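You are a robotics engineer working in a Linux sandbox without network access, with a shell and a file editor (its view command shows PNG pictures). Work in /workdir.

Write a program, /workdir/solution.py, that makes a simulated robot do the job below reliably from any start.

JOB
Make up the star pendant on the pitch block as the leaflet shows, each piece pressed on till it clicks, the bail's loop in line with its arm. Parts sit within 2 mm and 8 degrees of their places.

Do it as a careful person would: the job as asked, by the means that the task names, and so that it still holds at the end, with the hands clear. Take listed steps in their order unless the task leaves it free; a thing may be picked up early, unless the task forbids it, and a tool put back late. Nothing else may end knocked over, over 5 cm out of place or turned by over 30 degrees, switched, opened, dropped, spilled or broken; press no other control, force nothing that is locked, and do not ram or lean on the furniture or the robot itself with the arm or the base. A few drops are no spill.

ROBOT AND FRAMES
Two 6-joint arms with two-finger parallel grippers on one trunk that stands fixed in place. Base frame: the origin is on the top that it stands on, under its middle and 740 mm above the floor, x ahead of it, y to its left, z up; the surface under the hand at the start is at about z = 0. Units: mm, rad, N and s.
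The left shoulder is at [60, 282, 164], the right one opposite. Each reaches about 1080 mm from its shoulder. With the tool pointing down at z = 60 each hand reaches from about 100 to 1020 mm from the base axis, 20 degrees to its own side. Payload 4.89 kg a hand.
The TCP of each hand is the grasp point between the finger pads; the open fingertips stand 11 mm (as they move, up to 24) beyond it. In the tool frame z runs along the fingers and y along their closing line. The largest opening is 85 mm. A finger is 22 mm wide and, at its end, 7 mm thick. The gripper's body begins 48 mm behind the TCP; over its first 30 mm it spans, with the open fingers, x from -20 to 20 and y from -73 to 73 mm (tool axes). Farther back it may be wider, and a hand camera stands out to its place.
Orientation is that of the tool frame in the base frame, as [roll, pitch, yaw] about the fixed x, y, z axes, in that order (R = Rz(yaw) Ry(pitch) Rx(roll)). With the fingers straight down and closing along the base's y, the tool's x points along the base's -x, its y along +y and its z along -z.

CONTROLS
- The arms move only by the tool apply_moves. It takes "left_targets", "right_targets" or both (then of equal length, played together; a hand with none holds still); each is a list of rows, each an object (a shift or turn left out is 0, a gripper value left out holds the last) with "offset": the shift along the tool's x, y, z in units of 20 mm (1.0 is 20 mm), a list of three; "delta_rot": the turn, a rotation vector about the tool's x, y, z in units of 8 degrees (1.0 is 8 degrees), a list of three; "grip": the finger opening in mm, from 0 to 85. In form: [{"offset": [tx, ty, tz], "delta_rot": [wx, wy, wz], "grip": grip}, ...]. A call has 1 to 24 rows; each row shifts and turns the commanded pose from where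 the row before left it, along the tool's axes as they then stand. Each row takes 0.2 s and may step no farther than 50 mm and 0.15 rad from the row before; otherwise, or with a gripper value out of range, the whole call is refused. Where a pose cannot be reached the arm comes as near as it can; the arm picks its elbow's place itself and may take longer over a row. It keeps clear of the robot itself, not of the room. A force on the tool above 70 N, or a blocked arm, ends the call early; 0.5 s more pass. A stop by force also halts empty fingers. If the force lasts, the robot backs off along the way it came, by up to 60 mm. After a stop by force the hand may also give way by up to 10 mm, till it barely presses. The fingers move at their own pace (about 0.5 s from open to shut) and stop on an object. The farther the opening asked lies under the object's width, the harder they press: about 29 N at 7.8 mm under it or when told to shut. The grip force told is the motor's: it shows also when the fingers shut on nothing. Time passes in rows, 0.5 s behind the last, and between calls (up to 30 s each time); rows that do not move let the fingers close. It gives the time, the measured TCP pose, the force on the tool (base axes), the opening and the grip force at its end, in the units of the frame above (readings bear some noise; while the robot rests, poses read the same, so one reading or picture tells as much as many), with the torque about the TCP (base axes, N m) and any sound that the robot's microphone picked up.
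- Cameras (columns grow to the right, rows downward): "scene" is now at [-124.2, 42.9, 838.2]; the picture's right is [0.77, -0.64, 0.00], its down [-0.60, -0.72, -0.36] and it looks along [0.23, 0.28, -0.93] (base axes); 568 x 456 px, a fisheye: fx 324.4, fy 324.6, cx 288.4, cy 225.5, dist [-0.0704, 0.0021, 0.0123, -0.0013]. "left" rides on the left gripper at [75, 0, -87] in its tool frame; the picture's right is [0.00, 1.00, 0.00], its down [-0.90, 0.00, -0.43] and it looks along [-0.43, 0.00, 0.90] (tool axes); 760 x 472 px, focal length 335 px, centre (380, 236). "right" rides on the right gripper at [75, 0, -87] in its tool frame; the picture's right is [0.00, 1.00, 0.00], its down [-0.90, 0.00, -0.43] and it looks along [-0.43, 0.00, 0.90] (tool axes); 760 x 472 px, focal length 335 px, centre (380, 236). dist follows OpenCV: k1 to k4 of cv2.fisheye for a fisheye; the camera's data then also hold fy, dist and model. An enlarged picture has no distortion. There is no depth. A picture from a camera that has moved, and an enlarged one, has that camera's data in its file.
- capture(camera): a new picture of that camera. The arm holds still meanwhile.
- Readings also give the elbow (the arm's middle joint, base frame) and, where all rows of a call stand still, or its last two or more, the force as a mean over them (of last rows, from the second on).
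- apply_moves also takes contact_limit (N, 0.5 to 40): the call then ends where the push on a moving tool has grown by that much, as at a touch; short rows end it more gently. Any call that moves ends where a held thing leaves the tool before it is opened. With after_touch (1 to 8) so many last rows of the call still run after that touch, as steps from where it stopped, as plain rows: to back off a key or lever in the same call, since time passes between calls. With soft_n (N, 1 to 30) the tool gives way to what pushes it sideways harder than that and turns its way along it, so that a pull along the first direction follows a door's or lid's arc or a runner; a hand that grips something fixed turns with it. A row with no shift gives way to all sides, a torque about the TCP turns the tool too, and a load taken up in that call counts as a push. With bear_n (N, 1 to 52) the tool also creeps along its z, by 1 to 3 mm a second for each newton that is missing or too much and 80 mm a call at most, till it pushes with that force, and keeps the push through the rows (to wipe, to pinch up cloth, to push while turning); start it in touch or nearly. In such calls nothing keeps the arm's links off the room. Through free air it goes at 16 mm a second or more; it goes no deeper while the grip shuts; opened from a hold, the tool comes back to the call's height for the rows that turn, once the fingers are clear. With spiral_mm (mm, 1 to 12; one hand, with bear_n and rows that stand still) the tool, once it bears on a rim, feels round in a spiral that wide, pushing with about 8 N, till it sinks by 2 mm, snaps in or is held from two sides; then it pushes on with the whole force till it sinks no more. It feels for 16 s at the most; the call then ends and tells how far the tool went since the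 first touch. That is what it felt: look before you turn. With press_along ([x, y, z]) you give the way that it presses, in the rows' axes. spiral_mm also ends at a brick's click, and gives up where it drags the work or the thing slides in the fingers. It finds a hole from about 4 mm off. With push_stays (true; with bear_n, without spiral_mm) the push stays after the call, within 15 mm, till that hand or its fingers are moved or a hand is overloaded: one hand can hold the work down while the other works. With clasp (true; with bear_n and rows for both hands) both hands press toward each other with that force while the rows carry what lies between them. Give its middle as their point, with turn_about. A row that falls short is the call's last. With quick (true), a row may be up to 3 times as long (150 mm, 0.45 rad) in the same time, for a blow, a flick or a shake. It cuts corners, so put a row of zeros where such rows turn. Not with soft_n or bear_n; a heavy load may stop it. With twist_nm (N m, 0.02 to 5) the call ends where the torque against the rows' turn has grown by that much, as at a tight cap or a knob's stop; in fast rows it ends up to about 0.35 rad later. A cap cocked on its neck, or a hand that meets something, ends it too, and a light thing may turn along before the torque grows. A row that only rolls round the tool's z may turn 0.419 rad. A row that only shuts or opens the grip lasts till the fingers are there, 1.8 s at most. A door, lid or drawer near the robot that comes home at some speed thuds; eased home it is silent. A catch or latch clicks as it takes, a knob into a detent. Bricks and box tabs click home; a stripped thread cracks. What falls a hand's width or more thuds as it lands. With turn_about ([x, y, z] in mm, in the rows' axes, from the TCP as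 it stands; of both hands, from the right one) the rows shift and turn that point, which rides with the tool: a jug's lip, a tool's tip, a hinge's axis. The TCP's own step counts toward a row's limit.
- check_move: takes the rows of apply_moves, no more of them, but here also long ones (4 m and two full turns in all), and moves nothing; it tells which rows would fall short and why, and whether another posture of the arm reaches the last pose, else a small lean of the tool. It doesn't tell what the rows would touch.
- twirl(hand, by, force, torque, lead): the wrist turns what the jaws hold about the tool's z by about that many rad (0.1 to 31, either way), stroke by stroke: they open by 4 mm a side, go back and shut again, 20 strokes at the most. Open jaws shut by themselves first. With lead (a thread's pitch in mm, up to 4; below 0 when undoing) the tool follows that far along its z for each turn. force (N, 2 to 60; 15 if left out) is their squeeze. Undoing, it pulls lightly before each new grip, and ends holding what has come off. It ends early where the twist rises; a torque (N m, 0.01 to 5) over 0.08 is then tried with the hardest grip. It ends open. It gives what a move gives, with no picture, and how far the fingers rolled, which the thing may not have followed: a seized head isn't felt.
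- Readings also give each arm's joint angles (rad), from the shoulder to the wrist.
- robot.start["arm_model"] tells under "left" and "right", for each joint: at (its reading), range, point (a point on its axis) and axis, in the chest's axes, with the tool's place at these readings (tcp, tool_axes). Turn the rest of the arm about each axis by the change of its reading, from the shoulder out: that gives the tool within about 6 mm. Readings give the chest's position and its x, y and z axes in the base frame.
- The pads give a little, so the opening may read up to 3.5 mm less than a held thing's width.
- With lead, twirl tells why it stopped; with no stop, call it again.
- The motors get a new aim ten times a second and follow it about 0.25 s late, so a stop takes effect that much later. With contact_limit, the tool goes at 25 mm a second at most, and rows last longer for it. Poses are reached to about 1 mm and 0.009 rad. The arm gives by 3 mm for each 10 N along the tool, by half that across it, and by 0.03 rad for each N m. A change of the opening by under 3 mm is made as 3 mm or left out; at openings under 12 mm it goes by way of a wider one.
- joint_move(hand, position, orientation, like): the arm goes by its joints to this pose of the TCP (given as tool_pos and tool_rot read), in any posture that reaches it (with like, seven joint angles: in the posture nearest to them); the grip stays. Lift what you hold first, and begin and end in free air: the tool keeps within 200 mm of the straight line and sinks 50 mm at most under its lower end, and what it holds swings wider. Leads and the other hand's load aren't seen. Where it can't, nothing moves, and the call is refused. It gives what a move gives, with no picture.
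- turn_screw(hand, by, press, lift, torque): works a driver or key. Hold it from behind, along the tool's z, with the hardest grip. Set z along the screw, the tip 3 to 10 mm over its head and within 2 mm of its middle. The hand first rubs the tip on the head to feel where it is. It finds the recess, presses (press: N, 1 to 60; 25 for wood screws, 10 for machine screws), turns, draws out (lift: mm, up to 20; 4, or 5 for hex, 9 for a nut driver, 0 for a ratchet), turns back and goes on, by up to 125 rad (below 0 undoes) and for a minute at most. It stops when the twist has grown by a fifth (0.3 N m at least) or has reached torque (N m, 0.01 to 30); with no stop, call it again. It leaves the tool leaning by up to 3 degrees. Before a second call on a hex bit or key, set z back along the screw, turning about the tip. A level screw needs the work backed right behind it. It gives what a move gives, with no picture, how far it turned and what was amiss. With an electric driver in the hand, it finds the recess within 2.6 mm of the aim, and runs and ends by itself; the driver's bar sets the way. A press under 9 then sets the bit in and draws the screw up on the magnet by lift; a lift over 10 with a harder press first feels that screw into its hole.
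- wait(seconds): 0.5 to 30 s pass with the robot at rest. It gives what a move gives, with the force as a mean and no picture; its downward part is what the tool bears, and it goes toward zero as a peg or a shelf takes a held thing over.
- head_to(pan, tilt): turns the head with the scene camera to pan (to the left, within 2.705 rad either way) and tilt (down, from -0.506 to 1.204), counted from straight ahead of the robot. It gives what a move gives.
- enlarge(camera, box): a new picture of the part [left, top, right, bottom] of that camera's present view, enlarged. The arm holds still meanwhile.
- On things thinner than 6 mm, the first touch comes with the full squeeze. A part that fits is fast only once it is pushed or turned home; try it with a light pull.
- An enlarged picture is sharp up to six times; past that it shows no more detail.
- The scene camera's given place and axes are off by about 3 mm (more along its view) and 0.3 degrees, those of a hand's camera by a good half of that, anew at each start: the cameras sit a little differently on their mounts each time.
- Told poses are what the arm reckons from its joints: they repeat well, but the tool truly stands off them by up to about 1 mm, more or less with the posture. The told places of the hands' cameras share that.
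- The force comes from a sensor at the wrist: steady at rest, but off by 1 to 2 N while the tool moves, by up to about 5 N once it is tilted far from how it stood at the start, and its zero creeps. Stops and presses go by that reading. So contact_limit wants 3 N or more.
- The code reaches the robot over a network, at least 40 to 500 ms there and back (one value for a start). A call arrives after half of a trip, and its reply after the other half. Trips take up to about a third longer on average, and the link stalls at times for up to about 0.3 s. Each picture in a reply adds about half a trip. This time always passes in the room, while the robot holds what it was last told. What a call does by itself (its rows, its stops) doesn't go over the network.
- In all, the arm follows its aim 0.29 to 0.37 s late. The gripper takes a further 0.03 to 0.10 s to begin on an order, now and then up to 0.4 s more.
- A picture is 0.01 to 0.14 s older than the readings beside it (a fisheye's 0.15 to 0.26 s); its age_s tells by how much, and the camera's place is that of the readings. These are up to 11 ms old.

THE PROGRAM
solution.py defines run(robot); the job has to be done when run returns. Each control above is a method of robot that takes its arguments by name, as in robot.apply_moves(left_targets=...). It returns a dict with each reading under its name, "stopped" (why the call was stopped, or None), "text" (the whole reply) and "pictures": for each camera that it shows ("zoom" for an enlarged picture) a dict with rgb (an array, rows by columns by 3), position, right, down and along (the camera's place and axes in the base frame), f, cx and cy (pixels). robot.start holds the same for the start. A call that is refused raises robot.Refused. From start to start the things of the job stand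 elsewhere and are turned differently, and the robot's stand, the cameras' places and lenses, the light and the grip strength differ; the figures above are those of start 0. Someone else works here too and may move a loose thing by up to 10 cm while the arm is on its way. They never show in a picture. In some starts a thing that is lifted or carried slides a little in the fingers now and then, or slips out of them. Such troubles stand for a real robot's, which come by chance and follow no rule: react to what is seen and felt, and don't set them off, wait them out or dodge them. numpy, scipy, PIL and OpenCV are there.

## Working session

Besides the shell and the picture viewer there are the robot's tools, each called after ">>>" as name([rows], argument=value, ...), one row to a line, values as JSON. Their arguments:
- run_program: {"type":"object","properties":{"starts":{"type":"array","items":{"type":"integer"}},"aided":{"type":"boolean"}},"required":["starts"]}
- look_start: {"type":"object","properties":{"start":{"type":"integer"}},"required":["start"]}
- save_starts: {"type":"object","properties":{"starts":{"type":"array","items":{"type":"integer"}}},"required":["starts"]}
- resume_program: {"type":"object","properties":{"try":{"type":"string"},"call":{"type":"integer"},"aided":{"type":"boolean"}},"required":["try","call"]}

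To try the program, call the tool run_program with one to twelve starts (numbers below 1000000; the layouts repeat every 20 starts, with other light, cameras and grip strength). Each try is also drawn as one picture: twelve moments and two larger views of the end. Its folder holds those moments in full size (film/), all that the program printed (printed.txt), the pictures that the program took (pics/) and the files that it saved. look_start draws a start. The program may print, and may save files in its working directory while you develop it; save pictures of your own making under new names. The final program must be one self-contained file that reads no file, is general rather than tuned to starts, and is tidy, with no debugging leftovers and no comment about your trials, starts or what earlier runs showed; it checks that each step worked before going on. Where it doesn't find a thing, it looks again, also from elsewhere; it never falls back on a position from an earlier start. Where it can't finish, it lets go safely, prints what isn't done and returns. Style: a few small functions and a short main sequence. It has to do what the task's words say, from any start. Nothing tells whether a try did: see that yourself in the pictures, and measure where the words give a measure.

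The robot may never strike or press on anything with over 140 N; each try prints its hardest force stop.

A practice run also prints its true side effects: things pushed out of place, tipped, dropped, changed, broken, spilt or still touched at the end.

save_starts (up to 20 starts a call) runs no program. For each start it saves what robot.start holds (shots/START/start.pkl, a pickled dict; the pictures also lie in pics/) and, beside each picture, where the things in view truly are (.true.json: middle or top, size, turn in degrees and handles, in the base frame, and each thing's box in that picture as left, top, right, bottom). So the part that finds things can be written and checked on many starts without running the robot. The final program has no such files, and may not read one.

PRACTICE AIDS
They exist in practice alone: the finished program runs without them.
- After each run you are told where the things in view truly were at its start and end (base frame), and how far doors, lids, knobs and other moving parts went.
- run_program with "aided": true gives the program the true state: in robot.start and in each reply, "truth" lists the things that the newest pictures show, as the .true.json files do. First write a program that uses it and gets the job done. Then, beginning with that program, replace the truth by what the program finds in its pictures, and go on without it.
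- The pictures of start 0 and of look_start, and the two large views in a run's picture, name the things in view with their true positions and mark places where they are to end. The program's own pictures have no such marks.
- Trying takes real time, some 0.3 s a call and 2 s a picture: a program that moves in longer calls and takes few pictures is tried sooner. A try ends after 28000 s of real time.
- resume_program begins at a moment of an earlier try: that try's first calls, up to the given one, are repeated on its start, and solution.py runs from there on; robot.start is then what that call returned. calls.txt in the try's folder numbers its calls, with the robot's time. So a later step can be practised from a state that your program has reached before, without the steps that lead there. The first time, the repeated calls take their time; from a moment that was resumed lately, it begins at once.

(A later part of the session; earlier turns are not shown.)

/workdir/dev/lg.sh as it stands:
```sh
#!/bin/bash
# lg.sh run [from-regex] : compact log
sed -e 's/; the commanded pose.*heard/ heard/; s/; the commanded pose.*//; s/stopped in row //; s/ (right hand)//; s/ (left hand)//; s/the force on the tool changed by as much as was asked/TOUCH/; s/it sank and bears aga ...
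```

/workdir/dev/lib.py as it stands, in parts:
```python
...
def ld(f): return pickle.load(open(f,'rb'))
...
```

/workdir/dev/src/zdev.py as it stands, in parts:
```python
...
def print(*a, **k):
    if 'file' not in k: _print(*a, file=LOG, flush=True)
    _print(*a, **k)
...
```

>>> run_program(starts=[200,201,203,205,207,209,211,212,213,216,218,219], aided=true)

```text
start 200: the program ran to its end; ended at 2088 s after 1224 calls; force stops 0; side effects: none; picture: runs/018_start200/film.png
truly, at the start (base frame, mm): pitch block middle [312.0, 141.0, 12.0], turned -87.0 degrees; big silver star middle [303.0, 343.0, 17.0], turned -91.0 degrees; drilled silver ball middle [384.0, -114.0, 4.0], turned 116.0 degrees; drilled silver ball middle [385.0, -72.0, 4.0], turned -29.0 degrees; leaflet middle [535.0, 170.0, 133.0], turned -89.0 degrees; plate tray middle [304.0, 343.0, 7.0], turned -91.0 degrees; stone tray middle [303.0, -75.0, 7.0], turned -90.0 degrees
truly, at the end (base frame, mm): pitch block middle [310.0, 140.0, 12.0], turned -87.0 degrees; big silver star middle [310.0, 141.0, 28.0], turned -85.0 degrees; amethyst middle [311.0, 141.0, 34.0], turned 48.0 degrees; garnet setting middle [335.0, 143.0, 32.0], turned -107.0 degrees; garnet setting middle [286.0, 139.0, 31.0], turned -17.0 degrees; turquoise setting middle [313.0, 116.0, 31.0], turned 26.0 degrees; turquoise setting middle [308.0, 166.0, 32.0], turned -17.0 degrees; moonstone setting middle [270.0, 137.0, 31.0], turned 174.0 degrees; drilled silver ball middle [290.0, 176.0, 29.0], turned -63.0 degrees; drilled silver ball middle [314.0, 100.0, 28.0], turned 29.0 degrees; drilled silver ball middle [304.0, 175.0, 31.0], turned 120.0 degrees; drilled silver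 ball middle [351.0, 145.0, 30.0], turned -63.0 degrees; leaflet middle [535.0, 170.0, 133.0], turned -89.0 degrees; plate tray middle [304.0, 343.0, 7.0], turned -91.0 degrees; stone tray middle [304.0, -77.0, 7.0], turned -90.0 degrees
Trying again: the fingers met something above the garnet
Trying again: the fingers met something above the garnet
Trying again: the ball did not click
Trying again: the right hand did not get where it was sent
Trying again: the fingers did not get the ball
Trying again: the ball did not click
Trying again: the right hand did not get where it was sent
Trying again: the ball did not click
Trying again: the right hand did not get where it was sent
Trying again: the ball did not click
Trying again: the right hand did not get where it was sent
Stopped: the ball could not be fitted
Not fitted: ball, ball, bail
calls 1224 sim 2088s real 3253s

start 201: the program ran to its end; ended at 80 s after 40 calls; force stops 0; side effects: none; picture: runs/018_start201/film.png
truly, at the start (base frame, mm): pitch block middle [303.0, 115.0, 12.0], turned -83.0 degrees; big silver star middle [300.0, 307.0, 17.0], turned -90.0 degrees; amethyst middle [362.0, -21.0, 15.0], turned -33.0 degrees; leaflet middle [543.0, 162.0, 133.0], turned -78.0 degrees; stone tray middle [303.0, -75.0, 7.0], turned -90.0 degrees; plate tray middle [301.0, 307.0, 7.0], turned -90.0 degrees
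truly, at the end (base frame, mm): pitch block middle [303.0, 115.0, 12.0], turned -83.0 degrees; big silver star middle [300.0, 307.0, 17.0], turned -90.0 degrees; amethyst middle [362.0, -21.0, 15.0], turned -33.0 degrees; garnet setting middle [314.0, -54.0, 12.0], turned 81.0 degrees; garnet setting middle [216.0, 2.0, 6.0], turned -84.0 degrees; turquoise setting middle [242.0, -134.0, 12.0], turned 116.0 degrees; turquoise setting middle [274.0, -93.0, 12.0], turned 86.0 degrees; moonstone setting middle [212.0, -28.0, 5.0], turned -164.0 degrees; drilled silver ball middle [283.0, -80.0, 11.0], turned 111.0 degrees; drilled silver ball middle [357.0, -179.0, 4.0], turned -176.0 degrees; drilled silver ball middle [363.0, -85.0, 10.0], turned 158.0 degrees; drilled silver ball middle [274.0, -137.0, 10.0], turned -69.0 degrees; bail middle [277.0, -42.0, 9.0], turned 128.0 degrees; leaflet middle [543.0, 162.0, 133.0], turned -78.0 degrees; plate tray middle [301.0, 307.0, 7.0], turned -90.0 degrees; stone tray middle [303.0, -75.0, 7.0], turned -90.0 degrees
Stopped: the recess could not be measured
Not fitted: amethyst, garnet, garnet, turquoise, turquoise, moonstone, ball, ball, ball, ball, bail
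calls 40 sim 80s real 105s

start 203: the program ran to its end; ended at 906 s after 445 calls; force stops 0; side effects: none; picture: runs/018_start203/film.png
truly, at the start (base frame, mm): pitch block middle [298.0, 38.0, 12.0], turned -95.0 degrees; big silver star middle [307.0, 196.0, 17.0], turned -90.0 degrees; garnet setting middle [314.0, -60.0, 6.0], turned 141.0 degrees; turquoise setting middle [395.0, -222.0, 6.0], turned -22.0 degrees; turquoise setting middle [380.0, -276.0, 6.0], turned -135.0 degrees; drilled silver ball middle [387.0, -74.0, 4.0], turned -75.0 degrees; drilled silver ball middle [345.0, -196.0, 10.0], turned -90.0 degrees; drilled silver ball middle [383.0, -103.0, 4.0], turned -84.0 degrees; leaflet middle [538.0, 89.0, 133.0], turned -81.0 degrees; plate tray middle [308.0, 196.0, 7.0], turned -90.0 degrees
truly, at the end (base frame, mm): pitch block middle [297.0, 36.0, 12.0], turned -96.0 degrees; big silver star middle [298.0, 36.0, 26.0], turned -96.0 degrees; amethyst middle [299.0, 36.0, 32.0], turned -69.0 degrees; garnet setting middle [324.0, 33.0, 30.0], turned 83.0 degrees; garnet setting middle [274.0, 38.0, 30.0], turned 63.0 degrees; turquoise setting middle [302.0, 61.0, 30.0], turned 57.0 degrees; turquoise setting middle [297.0, 11.0, 30.0], turned 175.0 degrees; moonstone setting middle [259.0, 40.0, 30.0], turned 129.0 degrees; drilled silver ball middle [303.0, 77.0, 28.0], turned -26.0 degrees; drilled silver ball middle [295.0, -5.0, 28.0], turned 108.0 degrees; drilled silver ball middle [340.0, 32.0, 28.0], turned -117.0 degrees; drilled silver ball middle [244.0, 41.0, 28.0], turned 107.0 degrees; bail middle [355.0, 30.0, 34.0], turned -99.0 degrees; stone tray middle [304.0, -177.0, 7.0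], turned -90.0 degrees; plate tray middle [308.0, 196.0, 7.0], turned -90.0 degrees
The pendant is made up.
calls 445 sim 906s real 1476s

start 205: the program ran to its end; ended at 113 s after 74 calls; force stops 0; side effects: none; picture: runs/018_start205/film.png
truly, at the start (base frame, mm): pitch block middle [199.0, 135.0, 12.0], turned -93.0 degrees; big silver star middle [208.0, 320.0, 17.0], turned -89.0 degrees; leaflet middle [433.0, 84.0, 133.0], turned -83.0 degrees; plate tray middle [209.0, 320.0, 7.0], turned -89.0 degrees
truly, at the end (base frame, mm): pitch block middle [199.0, 135.0, 12.0], turned -93.0 degrees; big silver star middle [208.0, 320.0, 17.0], turned -89.0 degrees; garnet setting middle [203.0, -12.0, 12.0], turned -90.0 degrees; turquoise setting middle [248.0, -125.0, 12.0], turned 79.0 degrees; turquoise setting middle [285.0, -102.0, 6.0], turned 41.0 degrees; moonstone setting middle [194.0, 27.0, 5.0], turned -120.0 degrees; drilled silver ball middle [245.0, -12.0, 10.0], turned -90.0 degrees; drilled silver ball middle [218.0, 4.0, 10.0], turned 8.0 degrees; drilled silver ball middle [256.0, 29.0, 4.0], turned 176.0 degrees; drilled silver ball middle [237.0, -180.0, 4.0], turned -77.0 degrees; plate tray middle [209.0, 320.0, 7.0], turned -89.0 degrees; leaflet middle [433.0, 84.0, 133.0], turned -83.0 degrees; stone tray middle [203.0, -75.0, 7.0], turned -90.0 degrees
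Trying again: the left hand did not get where it was sent
Trying again: the left hand did not get where it was sent
Trying again: the left hand did not get where it was sent
Trying again: the left hand did not get where it was sent
Trying again: the left hand did not get where it was sent
Stopped: the star could not be seated in the recess
Not fitted: amethyst, garnet, garnet, turquoise, turquoise, moonstone, ball, ball, ball, ball, bail
calls 74 sim 113s real 151s

start 207: the program ran to its end; ended at 9425 s after 8759 calls; force stops 0; side effects: none; picture: runs/018_start207/film.png
truly, at the start (base frame, mm): pitch block middle [269.0, 104.0, 12.0], turned -93.0 degrees; big silver star middle [262.0, 272.0, 17.0], turned -84.0 degrees; turquoise setting middle [336.0, -205.0, 6.0], turned -127.0 degrees; drilled silver ball middle [335.0, -123.0, 4.0], turned 49.0 degrees; drilled silver ball middle [376.0, -20.0, 5.0], turned 11.0 degrees; leaflet middle [491.0, 36.0, 133.0], turned -97.0 degrees; stone tray middle [253.0, -125.0, 7.0], turned -90.0 degrees
truly, at the end (base frame, mm): pitch block middle [269.0, 104.0, 12.0], turned -92.0 degrees; big silver star middle [270.0, 104.0, 26.0], turned -92.0 degrees; amethyst middle [271.0, 104.0, 32.0], turned 177.0 degrees; garnet setting middle [296.0, 103.0, 30.0], turned -179.0 degrees; garnet setting middle [246.0, 105.0, 30.0], turned -66.0 degrees; turquoise setting middle [270.0, 79.0, 30.0], turned 140.0 degrees; moonstone setting middle [230.0, 105.0, 30.0], turned 176.0 degrees; drilled silver ball middle [312.0, 103.0, 28.0], turned -128.0 degrees; drilled silver ball middle [269.0, 63.0, 28.0], turned 151.0 degrees; bail middle [262.0, -95.0, 9.0], turned -133.0 degrees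; stone tray middle [253.0, -125.0, 7.0], turned -90.0 degrees; leaflet middle [491.0, 36.0, 133.0], turned -97.0 degrees
Trying again: the ball did not click
Trying again: the ball did not go into its place
Trying again: the ball did not click
Trying again: the ball did not click
Trying again: no loose ball was found
Trying again: the right hand did not get where it was sent
Trying again: the right hand did not get where it was sent
Trying again: no loose ball was found
Trying again: the right hand did not get where it was sent
Trying again: no loose ball was found
Trying again: no loose ball was found
Trying again: no loose ball was found
Trying again: the right hand did not get where it was sent
Trying again: no loose ball was found
Stopped: the ball could not be fitted
Not fitted: ball, bail
calls 8759 sim 9425s real 19262s

start 209: the program ran to its end; ended at 1050 s after 528 calls; force stops 0; side effects: none; picture: runs/018_start209/film.png
truly, at the start (base frame, mm): pitch block middle [303.0, 151.0, 12.0], turned -93.0 degrees; big silver star middle [298.0, 344.0, 17.0], turned -113.0 degrees; leaflet middle [534.0, 56.0, 133.0], turned -94.0 degrees; stone tray middle [303.0, -75.0, 7.0], turned -90.0 degrees
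truly, at the end (base frame, mm): pitch block middle [301.0, 150.0, 12.0], turned -93.0 degrees; big silver star middle [303.0, 151.0, 28.0], turned -91.0 degrees; amethyst middle [304.0, 151.0, 34.0], turned -16.0 degrees; garnet setting middle [329.0, 150.0, 32.0], turned -159.0 degrees; garnet setting middle [279.0, 152.0, 31.0], turned -16.0 degrees; turquoise setting middle [305.0, 176.0, 32.0], turned -74.0 degrees; turquoise setting middle [304.0, 126.0, 32.0], turned 96.0 degrees; moonstone setting middle [263.0, 152.0, 31.0], turned 146.0 degrees; drilled silver ball middle [303.0, 110.0, 30.0], turned -21.0 degrees; drilled silver ball middle [305.0, 192.0, 30.0], turned 109.0 degrees; drilled silver ball middle [345.0, 150.0, 31.0], turned 142.0 degrees; bail middle [360.0, 150.0, 37.0], turned -94.0 degrees; stone tray middle [303.0, -75.0, 7.0], turned -90.0 degrees; plate tray middle [298.0, 344.0, 7.0], turned -113.0 degrees
Trying again: the fingers did not get the garnet
The pendant is made up.
calls 528 sim 1050s real 1598s

start 211: the program ran to its end; ended at 1230 s after 723 calls; force stops 0; side effects: none; picture: runs/018_start211/film.png
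truly, at the start (base frame, mm): pitch block middle [317.0, 149.0, 12.0], turned -89.0 degrees; big silver star middle [311.0, 305.0, 17.0], turned -87.0 degrees; amethyst middle [361.0, -138.0, 15.0], turned 159.0 degrees; drilled silver ball middle [385.0, -14.0, 4.0], turned -99.0 degrees; leaflet middle [533.0, 156.0, 133.0], turned -95.0 degrees; plate tray middle [312.0, 305.0, 7.0], turned -87.0 degrees; stone tray middle [303.0, -75.0, 7.0], turned -90.0 degrees
truly, at the end (base frame, mm): pitch block middle [317.0, 149.0, 12.0], turned -89.0 degrees; big silver star middle [318.0, 149.0, 26.0], turned -89.0 degrees; amethyst middle [319.0, 149.0, 32.0], turned -21.0 degrees; garnet setting middle [344.0, 150.0, 30.0], turned -64.0 degrees; garnet setting middle [302.0, 150.0, 32.0], turned 150.0 degrees; turquoise setting middle [305.0, -115.0, 12.0], turned -93.0 degrees; moonstone setting middle [289.0, -19.0, 11.0], turned 53.0 degrees; drilled silver ball middle [356.0, -44.0, 10.0], turned -155.0 degrees; drilled silver ball middle [256.0, -115.0, 10.0], turned 63.0 degrees; drilled silver ball middle [385.0, -14.0, 4.0], turned -99.0 degrees; bail middle [261.0, -54.0, 16.0], turned -90.0 degrees; leaflet middle [533.0, 156.0, 133.0], turned -95.0 degrees; stone tray middle [303.0, -75.0, 7.0], turned -90.0 degrees
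Trying again: the garnet did not click
Trying again: no loose garnet was found
Trying again: no loose garnet was found
Trying again: no loose garnet was found
Trying again: no loose garnet was found
Trying again: no loose garnet was found
Trying again: no loose garnet was found
Trying again: no loose garnet was found
Trying again: no loose garnet was found
Trying again: no loose garnet was found
Trying again: no loose garnet was found
Trying again: no loose garnet was found
Stopped: the garnet could not be fitted
Not fitted: garnet, turquoise, turquoise, moonstone, ball, ball, ball, ball, bail
calls 723 sim 1230s real 1876s

start 212: the program ran to its end; ended at 157 s after 96 calls; force stops 0; side effects: none; picture: runs/018_start212/film.png
truly, at the start (base frame, mm): pitch block middle [318.0, 154.0, 12.0], turned -92.0 degrees; big silver star middle [297.0, 355.0, 17.0], turned -111.0 degrees; amethyst middle [211.0, -204.0, 9.0], turned -79.0 degrees; leaflet middle [546.0, 2.0, 133.0], turned -80.0 degrees; plate tray middle [298.0, 354.0, 7.0], turned -111.0 degrees; stone tray middle [311.0, -70.0, 7.0], turned -89.0 degrees
truly, at the end (base frame, mm): pitch block middle [317.0, 153.0, 12.0], turned -92.0 degrees; big silver star middle [318.0, 153.0, 26.0], turned -92.0 degrees; amethyst middle [299.0, -279.0, 10.0], turned 155.0 degrees; garnet setting middle [219.0, 18.0, 6.0], turned 109.0 degrees; garnet setting middle [220.0, -56.0, 6.0], turned -29.0 degrees; turquoise setting middle [282.0, -103.0, 12.0], turned 85.0 degrees; turquoise setting middle [351.0, -25.0, 12.0], turned 61.0 degrees; moonstone setting middle [312.0, -55.0, 11.0], turned -164.0 degrees; drilled silver ball middle [351.0, 12.0, 10.0], turned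 106.0 degrees; drilled silver ball middle [248.0, -94.0, 10.0], turned 100.0 degrees; drilled silver ball middle [392.0, -188.0, 4.0], turned -24.0 degrees; drilled silver ball middle [319.0, -148.0, 10.0], turned 127.0 degrees; bail middle [304.0, -31.0, 9.0], turned 91.0 degrees; stone tray middle [311.0, -70.0, 7.0], turned -89.0 degrees; leaflet middle [546.0, 2.0, 133.0], turned -80.0 degrees
Trying again: the right hand did not get where it was sent
Stopped: the right hand did not get where it was sent
Not fitted: amethyst, garnet, garnet, turquoise, turquoise, moonstone, ball, ball, ball, ball, bail
calls 96 sim 157s real 223s

start 213: the program ran to its end; ended at 5083 s after 3868 calls; force stops 0; side effects: none; picture: runs/018_start213/film.png
truly, at the start (base frame, mm): pitch block middle [267.0, 124.0, 12.0], turned -99.0 degrees; big silver star middle [271.0, 309.0, 17.0], turned -88.0 degrees; leaflet middle [491.0, 65.0, 133.0], turned -97.0 degrees; plate tray middle [272.0, 309.0, 7.0], turned -88.0 degrees
truly, at the end (base frame, mm): pitch block middle [267.0, 124.0, 12.0], turned -99.0 degrees; big silver star middle [268.0, 124.0, 26.0], turned -99.0 degrees; drilled silver ball middle [269.0, -175.0, 4.0], turned -43.0 degrees; drilled silver ball middle [168.0, -95.0, 4.0], turned -4.0 degrees; drilled silver ball middle [194.0, -159.0, 10.0], turned -65.0 degrees; drilled silver ball middle [306.0, -147.0, 10.0], turned -128.0 degrees; bail middle [158.0, -49.0, 3.0], turned 52.0 degrees; stone tray middle [253.0, -75.0, 7.0], turned -90.0 degrees; plate tray middle [272.0, 309.0, 7.0], turned -88.0 degrees
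Trying again: the fingers met something above the amethyst
Trying again: the fingers met something above the garnet
Trying again: the turquoise did not click
Trying again: the moonstone did not click
Trying again: no loose moonstone was found
Trying again: the right hand did not get where it was sent
Trying again: the right hand did not get where it was sent
Trying again: the right hand did not get where it was sent
Trying again: the right hand did not get where it was sent
Trying again: the right hand did not get where it was sent
Trying again: the right hand did not get where it was sent
Trying again: the right hand did not get where it was sent
Trying again: the right hand did not get where it was sent
Stopped: the moonstone could not be fitted
Not fitted: moonstone, ball, ball, ball, ball, bail
calls 3868 sim 5083s real 9322s

start 216: the program ran to its end; ended at 210 s after 111 calls; force stops 0; side effects: none; picture: runs/018_start216/film.png
truly, at the start (base frame, mm): pitch block middle [318.0, 146.0, 12.0], turned -97.0 degrees; big silver star middle [296.0, 337.0, 17.0], turned -89.0 degrees; amethyst middle [180.0, -124.0, 9.0], turned -164.0 degrees; leaflet middle [527.0, 109.0, 133.0], turned -88.0 degrees; plate tray middle [297.0, 337.0, 7.0], turned -89.0 degrees
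truly, at the end (base frame, mm): pitch block middle [318.0, 146.0, 12.0], turned -97.0 degrees; big silver star middle [319.0, 146.0, 26.0], turned -97.0 degrees; amethyst middle [285.0, -205.0, 9.0], turned -4.0 degrees; garnet setting middle [270.0, -33.0, 12.0], turned 52.0 degrees; garnet setting middle [255.0, -63.0, 12.0], turned 172.0 degrees; turquoise setting middle [362.0, -86.0, 12.0], turned 167.0 degrees; turquoise setting middle [243.0, -156.0, 12.0], turned -130.0 degrees; moonstone setting middle [255.0, 26.0, 5.0], turned 2.0 degrees; drilled silver ball middle [326.0, -103.0, 10.0], turned -104.0 degrees; drilled silver ball middle [282.0, -143.0, 10.0], turned 113.0 degrees; drilled silver ball middle [332.0, -129.0, 10.0], turned -160.0 degrees; drilled silver ball middle [259.0, -98.0, 10.0], turned -124.0 degrees; bail middle [221.0, 0.0, 3.0], turned 11.0 degrees; stone tray middle [303.0, -75.0, 7.0], turned -90.0 degrees; leaflet middle [527.0, 109.0, 133.0], turned -88.0 degrees
Trying again: the right hand did not get where it was sent
Stopped: the right hand did not get where it was sent
Not fitted: amethyst, garnet, garnet, turquoise, turquoise, moonstone, ball, ball, ball, ball, bail
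calls 111 sim 210s real 277s

start 218: the program ran to its end; ended at 1051 s after 583 calls; force stops 0; side effects: none; picture: runs/018_start218/film.png
truly, at the start (base frame, mm): pitch block middle [305.0, 152.0, 12.0], turned -89.0 degrees; big silver star middle [299.0, 311.0, 17.0], turned -88.0 degrees; amethyst middle [263.0, -115.0, 15.0], turned -90.0 degrees; turquoise setting middle [399.0, -78.0, 6.0], turned 5.0 degrees; leaflet middle [543.0, 65.0, 133.0], turned -98.0 degrees; stone tray middle [303.0, -75.0, 7.0], turned -90.0 degrees; plate tray middle [300.0, 311.0, 7.0], turned -88.0 degrees
truly, at the end (base frame, mm): pitch block middle [303.0, 152.0, 12.0], turned -89.0 degrees; big silver star middle [304.0, 152.0, 26.0], turned -89.0 degrees; amethyst middle [305.0, 152.0, 32.0], turned -125.0 degrees; garnet setting middle [280.0, 152.0, 30.0], turned -44.0 degrees; garnet setting middle [330.0, 153.0, 30.0], turned -127.0 degrees; turquoise setting middle [304.0, 177.0, 30.0], turned -63.0 degrees; turquoise setting middle [305.0, 127.0, 30.0], turned -69.0 degrees; moonstone setting middle [264.0, 152.0, 30.0], turned -180.0 degrees; drilled silver ball middle [304.0, 193.0, 28.0], turned -35.0 degrees; drilled silver ball middle [346.0, 153.0, 28.0], turned -68.0 degrees; drilled silver ball middle [305.0, 111.0, 28.0], turned -129.0 degrees; bail middle [360.0, 153.0, 34.0], turned -90.0 degrees; stone tray middle [303.0, -76.0, 7.0], turned -90.0 degrees; plate tray middle [300.0, 311.0, 7.0], turned -88.0 degrees
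Trying again: the fingers met something above the turquoise
Trying again: the fingers did not get the bail
Trying again: the fingers did not get the bail
The pendant is made up.
calls 583 sim 1051s real 1690s

start 219: the program ran to its end; ended at 739 s after 436 calls; force stops 0; side effects: none; picture: runs/018_start219/film.png
truly, at the start (base frame, mm): pitch block middle [278.0, 95.0, 12.0], turned -90.0 degrees; big silver star middle [269.0, 275.0, 17.0], turned -82.0 degrees; leaflet middle [488.0, 35.0, 133.0], turned -95.0 degrees; plate tray middle [270.0, 276.0, 7.0], turned -82.0 degrees; stone tray middle [253.0, -125.0, 7.0], turned -90.0 degrees
truly, at the end (base frame, mm): pitch block middle [278.0, 92.0, 12.0], turned -90.0 degrees; big silver star middle [278.0, 93.0, 26.0], turned -90.0 degrees; amethyst middle [279.0, 92.0, 32.0], turned -33.0 degrees; garnet setting middle [304.0, 92.0, 30.0], turned -40.0 degrees; garnet setting middle [254.0, 93.0, 30.0], turned 138.0 degrees; turquoise setting middle [279.0, 67.0, 30.0], turned -50.0 degrees; turquoise setting middle [280.0, 117.0, 30.0], turned -106.0 degrees; moonstone setting middle [238.0, 93.0, 30.0], turned 180.0 degrees; drilled silver ball middle [279.0, 51.0, 28.0], turned -40.0 degrees; drilled silver ball middle [280.0, 133.0, 28.0], turned 21.0 degrees; drilled silver ball middle [320.0, 92.0, 28.0], turned 25.0 degrees; bail middle [335.0, 92.0, 34.0], turned -90.0 degrees; stone tray middle [253.0, -125.0, 7.0], turned -90.0 degrees; plate tray middle [270.0, 276.0, 7.0], turned -82.0 degrees; leaflet middle [488.0, 35.0, 133.0], turned -95.0 degrees
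The pendant is made up.
calls 436 sim 739s real 1166s
```

```bash
cd /workdir/dev; df -h /workdir | tail -1; du -sh ../runs/018_* | sort -h | tail -3; ./lg.sh 018_start201 | cut -c1-200 | head -50
```

```text
/dev/vda        252G  9.5G   72G  12% /
514M	../runs/018_start200
1.4G	../runs/018_start213
2.7G	../runs/018_start207
 search_outline -> ([307.1 116.93 23.7 -84. ], 0.87)
 search_outline -> ([304.4 309.55 14.3 -90. ], 0.88)
 search_outline -> ([306.57 -72.02 6. -90. ], 0.84)
 search_outline -> ([455.24 142.19 0. 12. ], 0.86)
 fit_outline -> ([307.79 116.59 23.7 -83.29], 1.00)
 fit_outline -> ([307.79 116.59 23.7 96.71], 0.64)
 fit_outline -> ([306.29 115.06 23.7 -83.57], 0.86)
 fit_outline -> ([306.4 115.21 23.7 -83.63], 0.95)
 fit_outline -> ([306.41 115.01 23.7 -83.56], 0.89)
 fit_outline -> ([306.08 114.79 23.7 -83.49], 0.99)
 fit_outline -> ([306.29 115.04 23.7 -83.54], 0.98)
 fit_outline -> ([306.2 115.23 23.7 -83.47], 0.93)
 fit_outline -> ([306.23 115.05 23.7 -83.56], 0.89)
MOUNT right [-1.11 -0.41 -0.73 0.2 -0.13 0.24] [306.29 115.06 23.7 -83.57]
 fit_outline -> ([306.43 117.43 23.7 -83.35], 0.47)
 fit_outline -> ([306.41 117.53 23.7 96.66], 0.37)
#24 t52 search_block left
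 search_outline -> ([306.15 118.39 23.7 -83.57], 0.80)
 fit_outline -> ([306.29 117.36 23.7 -83.35], 0.47)
 fit_outline -> ([306.25 117.53 23.7 96.65], 0.40)
#28 t58 search_block left
 search_outline -> ([305.56 117.93 23.7 -83.57], 0.82)
 fit_outline -> ([306.17 117.27 23.7 -83.34], 0.47)
 fit_outline -> ([306.13 117.42 23.7 96.66], 0.39)
#32 t65 search_block left
 search_outline -> ([305.44 117.83 23.7 -83.57], 0.82)
 fit_outline -> ([306.24 117.29 23.7 -83.34], 0.46)
 fit_outline -> ([306.21 117.41 23.7 96.67], 0.38)
#36 t71 search_block left
 search_outline -> ([305.35 117.81 23.7 -83.57], 0.82)
Stopped: the recess could not be measured
Not fitted: amethyst, garnet, garnet, turquoise, turquoise, moonstone, ball, ball, ball, ball, bail
calls 40 sim 80s real 105s
```

```bash
cd /workdir/dev; ./lg.sh 018_start205 | cut -c1-220 | sed -n '18,50p'; echo; ./lg.sh 018_start212 | cut -c1-250 | tail -22; echo;  ./lg.sh 018_start216 | cut -c1-250 | tail -22
```

```text
 fit_outline -> ([201.52 135.32 23.7 -92.83], 0.95)
 fit_outline -> ([201.24 135.27 23.7 -92.85], 0.93)
 fit_outline -> ([201.2 135.3 23.7 -92.9], 0.94)
 fit_outline -> ([201.25 135.41 23.7 -92.87], 1.00)
 fit_outline -> ([201.24 135.34 23.7 -92.73], 0.91)
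 fit_outline -> ([201.22 135.49 23.7 -92.78], 0.94)
MOUNT left [ 1.45 0.32 -0.79 0.08 -0.06 -0.02] [201.28 135.36 23.7 -92.83]
#37 t68 measure_star
 fit_outline -> ([209.23 320.12 14.3 -89.12], 0.92)
 fit_outline -> ([209.22 320.17 14.3 90.84], 0.46)
#41 t75 lift_star
 #42 l grip 34 pos [224.8, 313.4, 97.7] F [0.2, -0.2, 0.2] w 34.4 
Trying again: the left hand did not get where it was sent
#44 t78 measure_star
 fit_outline -> ([209.16 320.27 14.3 -89.05], 0.86)
 fit_outline -> ([209.07 320.47 14.3 90.85], 0.39)
#48 t82 lift_star
 #49 l grip 34 pos [222.2, 310.1, 96.9] F [-0.5, 0.9, 0.2] w 34.4 
Trying again: the left hand did not get where it was sent
#51 t86 measure_star
 fit_outline -> ([209.05 320.26 14.3 -89.09], 0.90)
 fit_outline -> ([209.03 320.27 14.3 90.84], 0.43)
#55 t90 lift_star
 #56 l grip 34 pos [221.2, 310.9, 98.3] F [-0.1, 0.4, -0.2] w 34.4 
Trying again: the left hand did not get where it was sent
#58 t93 measure_star
 fit_outline -> ([209.14 320.16 14.3 -89.1 ], 0.90)
 fit_outline -> ([209.14 320.22 14.3 90.84], 0.44)
#62 t98 lift_star
 #63 l grip 34 pos [221.3, 311.0, 97.7] F [0.4, 0.1, -0.1] w 34.4 
Trying again: the left hand did not get where it was sent
#65 t101 measure_star
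 fit_outline -> ([209.12 320.27 14.3 -89.1 ], 0.92)

#72 identify amethyst [ 208.13 -203.58 0. ] -> (amethyst, [ 211.61 -200.96 16.36], 279.00, 169) TRUTH ('amethyst', [211.0, -204.0, 9.0], -79.0, 169)
 #73 check: right hand would fall short: row 1 (row 1: the arm would meet the robot's body; short by 27.0 mm and 0.192 rad; another posture of the arm reaches the
 #74 check: right hand would fall short: row 1 (row 1: the arm would meet the robot's body; short by 30.0 mm and 0.297 rad; another posture of the arm reaches the
 #75 check: right hand would fall short: row 1, 2 (row 1: the arm would meet the robot's body; short by 7.0 mm and 0.122 rad; no clear posture reaches the last po
 #76 check: right hand would fall short: row 1 (row 1: the arm would meet the robot's body; short by 3.0 mm and 0.035 rad; no clear posture reaches the last pose 
 #77 check: right hand would fall short: row 2, 3 (row 2: the arm would meet the robot's body; short by 16.0 mm and 0.436 rad; no clear posture reaches the last p
 choose -> ([ 211.8 -202.15 10.18], 150.51, -22, [-3.3 0. 21.32], 20.60)
#78 t124 pick (amethyst, [ 211.61 -200.96 16.36], 279.00, 169) ([ 211.8 -202.15 10.18], 150.51, -22, [-3.3 0. 21.32], 20.60)
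 #79 r grip 31 pos [210.0, -209.3, 79.4] F [-0.9, 0.7, 0.7] w 30.4 
 #82 r {'cl': 3.5} pos [221.6, -208.4, 28.8] F [-0.1, 1.8, 1.4] w 30.4 
 #83 r grip 0 pos [221.5, -208.4, 28.7] F [-0.3, 1.8, 1.2] w 20.3 
#84 t140 stand_up (amethyst, [ 211.61 -200.96 16.36], 279.00, 169) ([ 211.8 -202.15 10.18], 150.51, -22, [-3.79 -0. 21.48], 20.60)
#84 t140 set_down right [-3.79 -0. 21.48] 10.86
Trying again: the right hand did not get where it was sent
#87 t145 free_hands
#89 t148 set_down right [ 0. 0. 24.33] 10
Stopped: the right hand did not get where it was sent
Not fitted: amethyst, garnet, garnet, turquoise, turquoise, moonstone, ball, ball, ball, ball, bail
 #93 r {'cl': 3.5} pos [299.7, -271.2, 100.3] F [-1.5, 0.4, 0.4] w 20.3 
 #94 r {'cl': 3.5} pos [299.7, -271.2, 100.3] F [-1.3, 0.6, 0.6] w 20.3 
 #95 r grip 30 pos [299.7, -271.2, 100.3] F [-2.0, 0.4, 0.9] w 30.4 
calls 96 sim 157s real 223s

#79 scan [ 172.3 -104.64 6. ] gar0.49@255,-62 gar0.49@270,-32 tur0.73@242,-156 sil0.07@294,-176 sil0.36@281,-142 sil0.22@175,-120 sil0.33@258,-98 sil0.20@295,-41 sil0.09@216,-5 sil0.03@233,14 sil0.14@254,25
#81 scan [ 432.3 -134.64 6. ] tur0.63@361,-86 sil0.04@372,-164 sil0.05@346,-138 sil0.31@332,-129 sil0.32@326,-103 sil0.05@346,-96 sil0.04@346,-55 sil0.04@346,-13 sil0.04@371,14
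 fit_outline -> ([302.14 -74.7 6. -89.96], 0.98)
#83 scan [302.3 -74.64 6. ] gar0.29@255,-62 gar0.39@270,-32 tur0.67@242,-156 tur0.70@361,-86 ame0.11@186,-124 sil0.05@371,-163 sil0.33@281,-143 sil0.04@302,-137 sil0.03@344,-137 sil0.34@331,-128 sil0.33@325,-102 sil0.31@258,-97 sil0.05@302,-95 sil0.0
 fit_piece -> (60.74, (amethyst, [ 179.72 -123.31 15.7 ], 0, 180))
#92 identify amethyst [ 186.12 -123.91 0. ] -> (amethyst, [ 179.72 -123.31 16.35], 0, 180) TRUTH ('amethyst', [180.0, -124.0, 9.0], -164.0, 180)
 choose -> ([ 179.72 -123.31 10.05], 180.04, -22, [-3.3 0. 21.32], 20.60)
#93 t174 pick (amethyst, [ 179.72 -123.31 16.35], 0, 180) ([ 179.72 -123.31 10.05], 180.04, -22, [-3.3 0. 21.32], 20.60)
 #94 r grip 31 pos [187.8, -131.0, 79.7] F [-0.6, -0.1, -0.1] w 30.0 
 #97 r {'cl': 3.5} pos [190.7, -122.9, 28.6] F [-0.4, 1.3, -0.5] w 30.0 
 #98 r grip 0 pos [190.8, -122.9, 28.5] F [-0.2, 1.8, -0.8] w 20.5 
#99 t190 stand_up (amethyst, [ 179.72 -123.31 16.35], 0, 180) ([ 179.72 -123.31 10.05], 180.04, -22, [-3.28 0. 21.27], 20.60)
#99 t190 set_down right [-3.28 0. 21.27] 10.30
Trying again: the right hand did not get where it was sent
#102 t196 free_hands
#104 t199 set_down right [ 0. 0. 24.32] 10
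Stopped: the right hand did not get where it was sent
Not fitted: amethyst, garnet, garnet, turquoise, turquoise, moonstone, ball, ball, ball, ball, bail
 #108 r {'cl': 3.5} pos [296.7, -246.5, 101.4] F [0.3, 0.4, 0.0] w 20.5 
 #109 r {'cl': 3.5} pos [296.7, -246.5, 101.4] F [0.1, 0.5, 0.2] w 20.5 
 #110 r grip 30 pos [296.7, -246.5, 101.3] F [0.0, 0.5, 0.5] w 30.0 
calls 111 sim 210s real 277s
```

```bash
cd /workdir/dev; cat > tr.py <<'E'
from lib import *
for D in sys.argv[1:]:
    last=None
    for f in sorted(glob.glob(f'/workdir/runs/{D}/t0*.pk')):
        T=ld(f); s=[(t['name'][:5],t['centre'],t['yaw'],t['tilt']) for t in T if t['name'] in('big silver star','pitch block')]
        if s and s!=last: print(D,f[-7:-3],s); last=s
E
python tr.py 018_start200 018_start209 | head -20; ./lg.sh 018_start200 | cut -c1-250 | sed -n '/MOUNT left/,/garnet (0, -25)/p' | grep -v -e fit_piece -e ' scan '
```

```text
018_start200 0063 [('pitch', [312.0, 141.0, 12.0], -87.0, 0), ('big s', [313.0, 142.0, 26.0], -87.0, 0)]
018_start200 0089 [('pitch', [312.0, 141.0, 12.0], -87.0, 0), ('big s', [313.0, 141.0, 26.0], -87.0, 0)]
018_start200 0182 [('pitch', [312.0, 141.0, 12.0], -87.0, 0), ('big s', [312.0, 140.0, 26.0], -86.0, 0)]
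018_start200 0210 [('pitch', [312.0, 141.0, 12.0], -87.0, 0), ('big s', [312.0, 140.0, 26.0], -87.0, 0)]
018_start200 0236 [('pitch', [312.0, 140.0, 12.0], -87.0, 0), ('big s', [313.0, 140.0, 26.0], -87.0, 0)]
018_start200 0421 [('pitch', [312.0, 141.0, 12.0], -87.0, 0), ('big s', [313.0, 141.0, 26.0], -87.0, 0)]
018_start200 0447 [('pitch', [311.0, 140.0, 12.0], -87.0, 0), ('big s', [312.0, 140.0, 26.0], -87.0, 0)]
018_start200 0521 [('pitch', [310.0, 140.0, 12.0], -87.0, 0), ('big s', [311.0, 140.0, 26.0], -87.0, 0)]
018_start200 0613 [('pitch', [310.0, 140.0, 12.0], -87.0, 0), ('big s', [310.0, 141.0, 28.0], -85.0, 2)]
018_start200 0656 [('pitch', [310.0, 140.0, 12.0], -87.0, 0), ('big s', [311.0, 140.0, 26.0], -86.0, 0)]
018_start200 0772 [('pitch', [310.0, 140.0, 12.0], -87.0, 0), ('big s', [311.0, 140.0, 26.0], -87.0, 0)]
018_start209 0063 [('pitch', [303.0, 151.0, 12.0], -93.0, 0), ('big s', [304.0, 151.0, 26.0], -93.0, 0)]
018_start209 0138 [('pitch', [303.0, 151.0, 12.0], -93.0, 0), ('big s', [305.0, 151.0, 26.0], -93.0, 0)]
018_start209 0171 [('pitch', [303.0, 151.0, 12.0], -93.0, 0), ('big s', [304.0, 151.0, 26.0], -93.0, 0)]
018_start209 0198 [('pitch', [303.0, 151.0, 12.0], -93.0, 0), ('big s', [304.0, 150.0, 26.0], -93.0, 0)]
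018_start209 0305 [('pitch', [303.0, 151.0, 12.0], -93.0, 0), ('big s', [304.0, 151.0, 26.0], -93.0, 0)]
MOUNT left [-1.49 -0.28 3.55 0.53 0.04 -0.08] [313.64 141.44 23.7 -86.74]
#37 t71 measure_star
 fit_outline -> ([303.6 343.03 14.3 -91.32], 0.86)
 fit_outline -> ([303.6 343.14 14.3 88.62], 0.42)
#41 t79 lift_star
 #42 l grip 34 pos [313.0, 330.0, 96.3] F [0.1, 0.3, 0.0] w 34.3 
 #44 l {'cl': 3.5} pos [304.1, 342.9, 39.9] F [-0.2, 0.0, 0.4] w 34.3 
 #45 l grip 15 pos [304.1, 342.9, 40.0] F [-0.3, 0.1, 0.3] w 23.0 
 fit_outline -> ([304.31 342.93 14.3 -91.48], 0.54)
#47 t89 lay_star [-0.3 0.16 25.7 ] -45.16
 fit_outline -> ([313.72 141.29 23.7 -86.92], 0.42)
 #50 l {'cl': 3.5} pos [313.5, 141.3, 56.2] F [-0.2, 0.0, -0.1] w 23.0 
 #51 l {'cl': 3.5} pos [313.9, 141.4, 48.8] F [0.1, -0.3, 1.5] w 23.0 
 #52 l {'bear_n': 15, 'spiral_mm': 2} pos [314.1, 141.8, 48.2] F [-0.2, -1.1, 1.1] w 23.0 4: SANK 
 #53 l grip 33 pos [314.0, 141.8, 48.2] F [-0.2, 0.0, 0.5] w 33.5 
#54 t106 measure_star
 fit_outline -> ([313.68 141.88 24.2 -86.81], 0.99)
 fit_outline -> ([313.67 141.92 24.2 93.13], 0.51)
 fit_outline -> ([313.54 141.66 23.7 -86.79], 0.71)
=== #60 t115 amethyst (0, 0)
 #61 r grip 30 pos [331.0, -300.2, 298.1] F [0.8, 0.5, 0.0] w 30.4 
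 fit_outline -> ([303.13 -76.56 6. -90.03], 1.00)
#72 identify amethyst [ 268.43 -127.3 6. ] -> (amethyst, [ 267.33 -127.25 6. ], 0, 0) TRUTH ('amethyst', [267.0, -126.0, 15.0], 76.0, 0)
 choose -> ([ 267.33 -127.25 6. ], 29.97, 0, [ 2. 0. 32.02], 20.60)
#73 t129 pick (amethyst, [ 267.33 -127.25 6. ], 0, 0) ([ 267.33 -127.25 6. ], 29.97, 0, [ 2. 0. 32.02], 20.60)
 #74 r grip 31 pos [269.6, -121.2, 84.4] F [0.4, 0.0, -0.3] w 30.4 
 #77 r {'cl': 3.5} pos [269.6, -126.7, 37.9] F [0.6, -0.1, -0.2] w 30.4 
 #78 r grip 0 pos [269.5, -126.7, 37.9] F [0.7, 0.0, 0.0] w 20.3 
#79 t147 press_on right amethyst (0, 0) [ 2.22 0. 31.9 ]
 fit_outline -> ([313.87 140.48 24.2 -86.93], 0.64)
 hover -> ([313.87 140.48 24.2 ], -0.03)
 #82 r {'cl': 3.5} pos [316.1, 140.4, 64.8] F [1.0, 0.2, 0.5] w 20.3 
 #83 r {'cl': 3.5} pos [315.9, 140.6, 60.4] F [0.3, 0.3, 1.0] w 20.3 10: TOUCH 
 #84 r {'bear_n': 22, 'spiral_mm': 4} pos [316.5, 142.0, 55.3] F [0.8, 0.6, 1.2] w 20.3 4: SANK heard: snap
 #85 r grip 26 pos [316.5, 142.0, 55.4] F [0.6, 0.2, 0.4] w 26.5 
=== #86 t164 garnet (0, 25)
 #87 r grip 30 pos [316.3, 141.9, 85.2] F [0.3, 0.0, 0.2] w 30.0 
 fit_outline -> ([303.5 -76.66 6. -90.05], 0.91)
#98 identify garnet [207.42 30.76 0. ] -> (garnet, [207.92 29.81 0. ], 0, 0) TRUTH ('garnet setting', [207.0, 31.0, 6.0], -179.0, 0)
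 choose -> ([207.92 29.81 0. ], 52.45, 0, [ 2. 0. 26.5], 12.00)
#99 t178 pick (garnet, [207.92 29.81 0. ], 0, 0) ([207.92 29.81 0. ], 52.45, 0, [ 2. 0. 26.5], 12.00)
 #100 r grip 22 pos [208.9, 23.7, 79.5] F [0.0, 0.4, 0.2] w 22.2 
 #103 r {'cl': 3.5} pos [209.1, 31.6, 30.7] F [0.9, 0.6, 0.6] w 22.2 12: TOUCH 
Trying again: the fingers met something above the garnet
#104 t190 free_hands
 #107 r grip 30 pos [208.9, 30.9, 105.6] F [1.4, 0.2, 0.2] w 30.4 
 fit_outline -> ([303.03 -76.63 6. -90.09], 1.00)
#118 identify garnet [303.6 -12.57 6. ] -> (garnet, [303.45 -13.27 6. ], 0, 0) TRUTH ('garnet setting', [303.0, -12.0, 12.0], -90.0, 0)
 choose -> ([303.45 -13.27 6. ], 22.41, 0, [ 2. 0. 26.5], 12.00)
#119 t207 pick (garnet, [303.45 -13.27 6. ], 0, 0) ([303.45 -13.27 6. ], 22.41, 0, [ 2. 0. 26.5], 12.00)
 #120 r grip 22 pos [305.8, -5.7, 85.1] F [0.1, 0.0, -0.1] w 22.2 
 #123 r {'cl': 3.5} pos [304.5, -12.3, 32.6] F [0.7, 0.1, 0.5] w 22.2 
 #124 r grip 0 pos [304.5, -12.4, 32.8] F [0.7, -0.2, 1.4] w 12.1 
#125 t223 press_on right garnet (0, 25) [ 1.31 -0. 26.8 ]
 fit_outline -> ([314.05 140.02 24.2 -86.97], 0.79)
 hover -> ([339.02 141.34 24.2 ], 3.21)
 #128 r {'cl': 3.5} pos [340.3, 141.3, 60.3] F [1.4, -0.2, 0.4] w 12.1 
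 #129 r {'cl': 3.5} pos [340.2, 141.8, 53.1] F [0.9, 2.5, 0.0] w 12.1 14: TOUCH 
 #130 r {'bear_n': 22, 'spiral_mm': 4} pos [340.3, 142.7, 48.2] F [-0.2, 0.3, 1.8] w 11.7 4: SANK heard: snap
 #131 r grip 18 pos [340.3, 142.7, 48.2] F [0.5, -0.2, 0.8] w 17.6 
=== #132 t236 garnet (0, -25)
```

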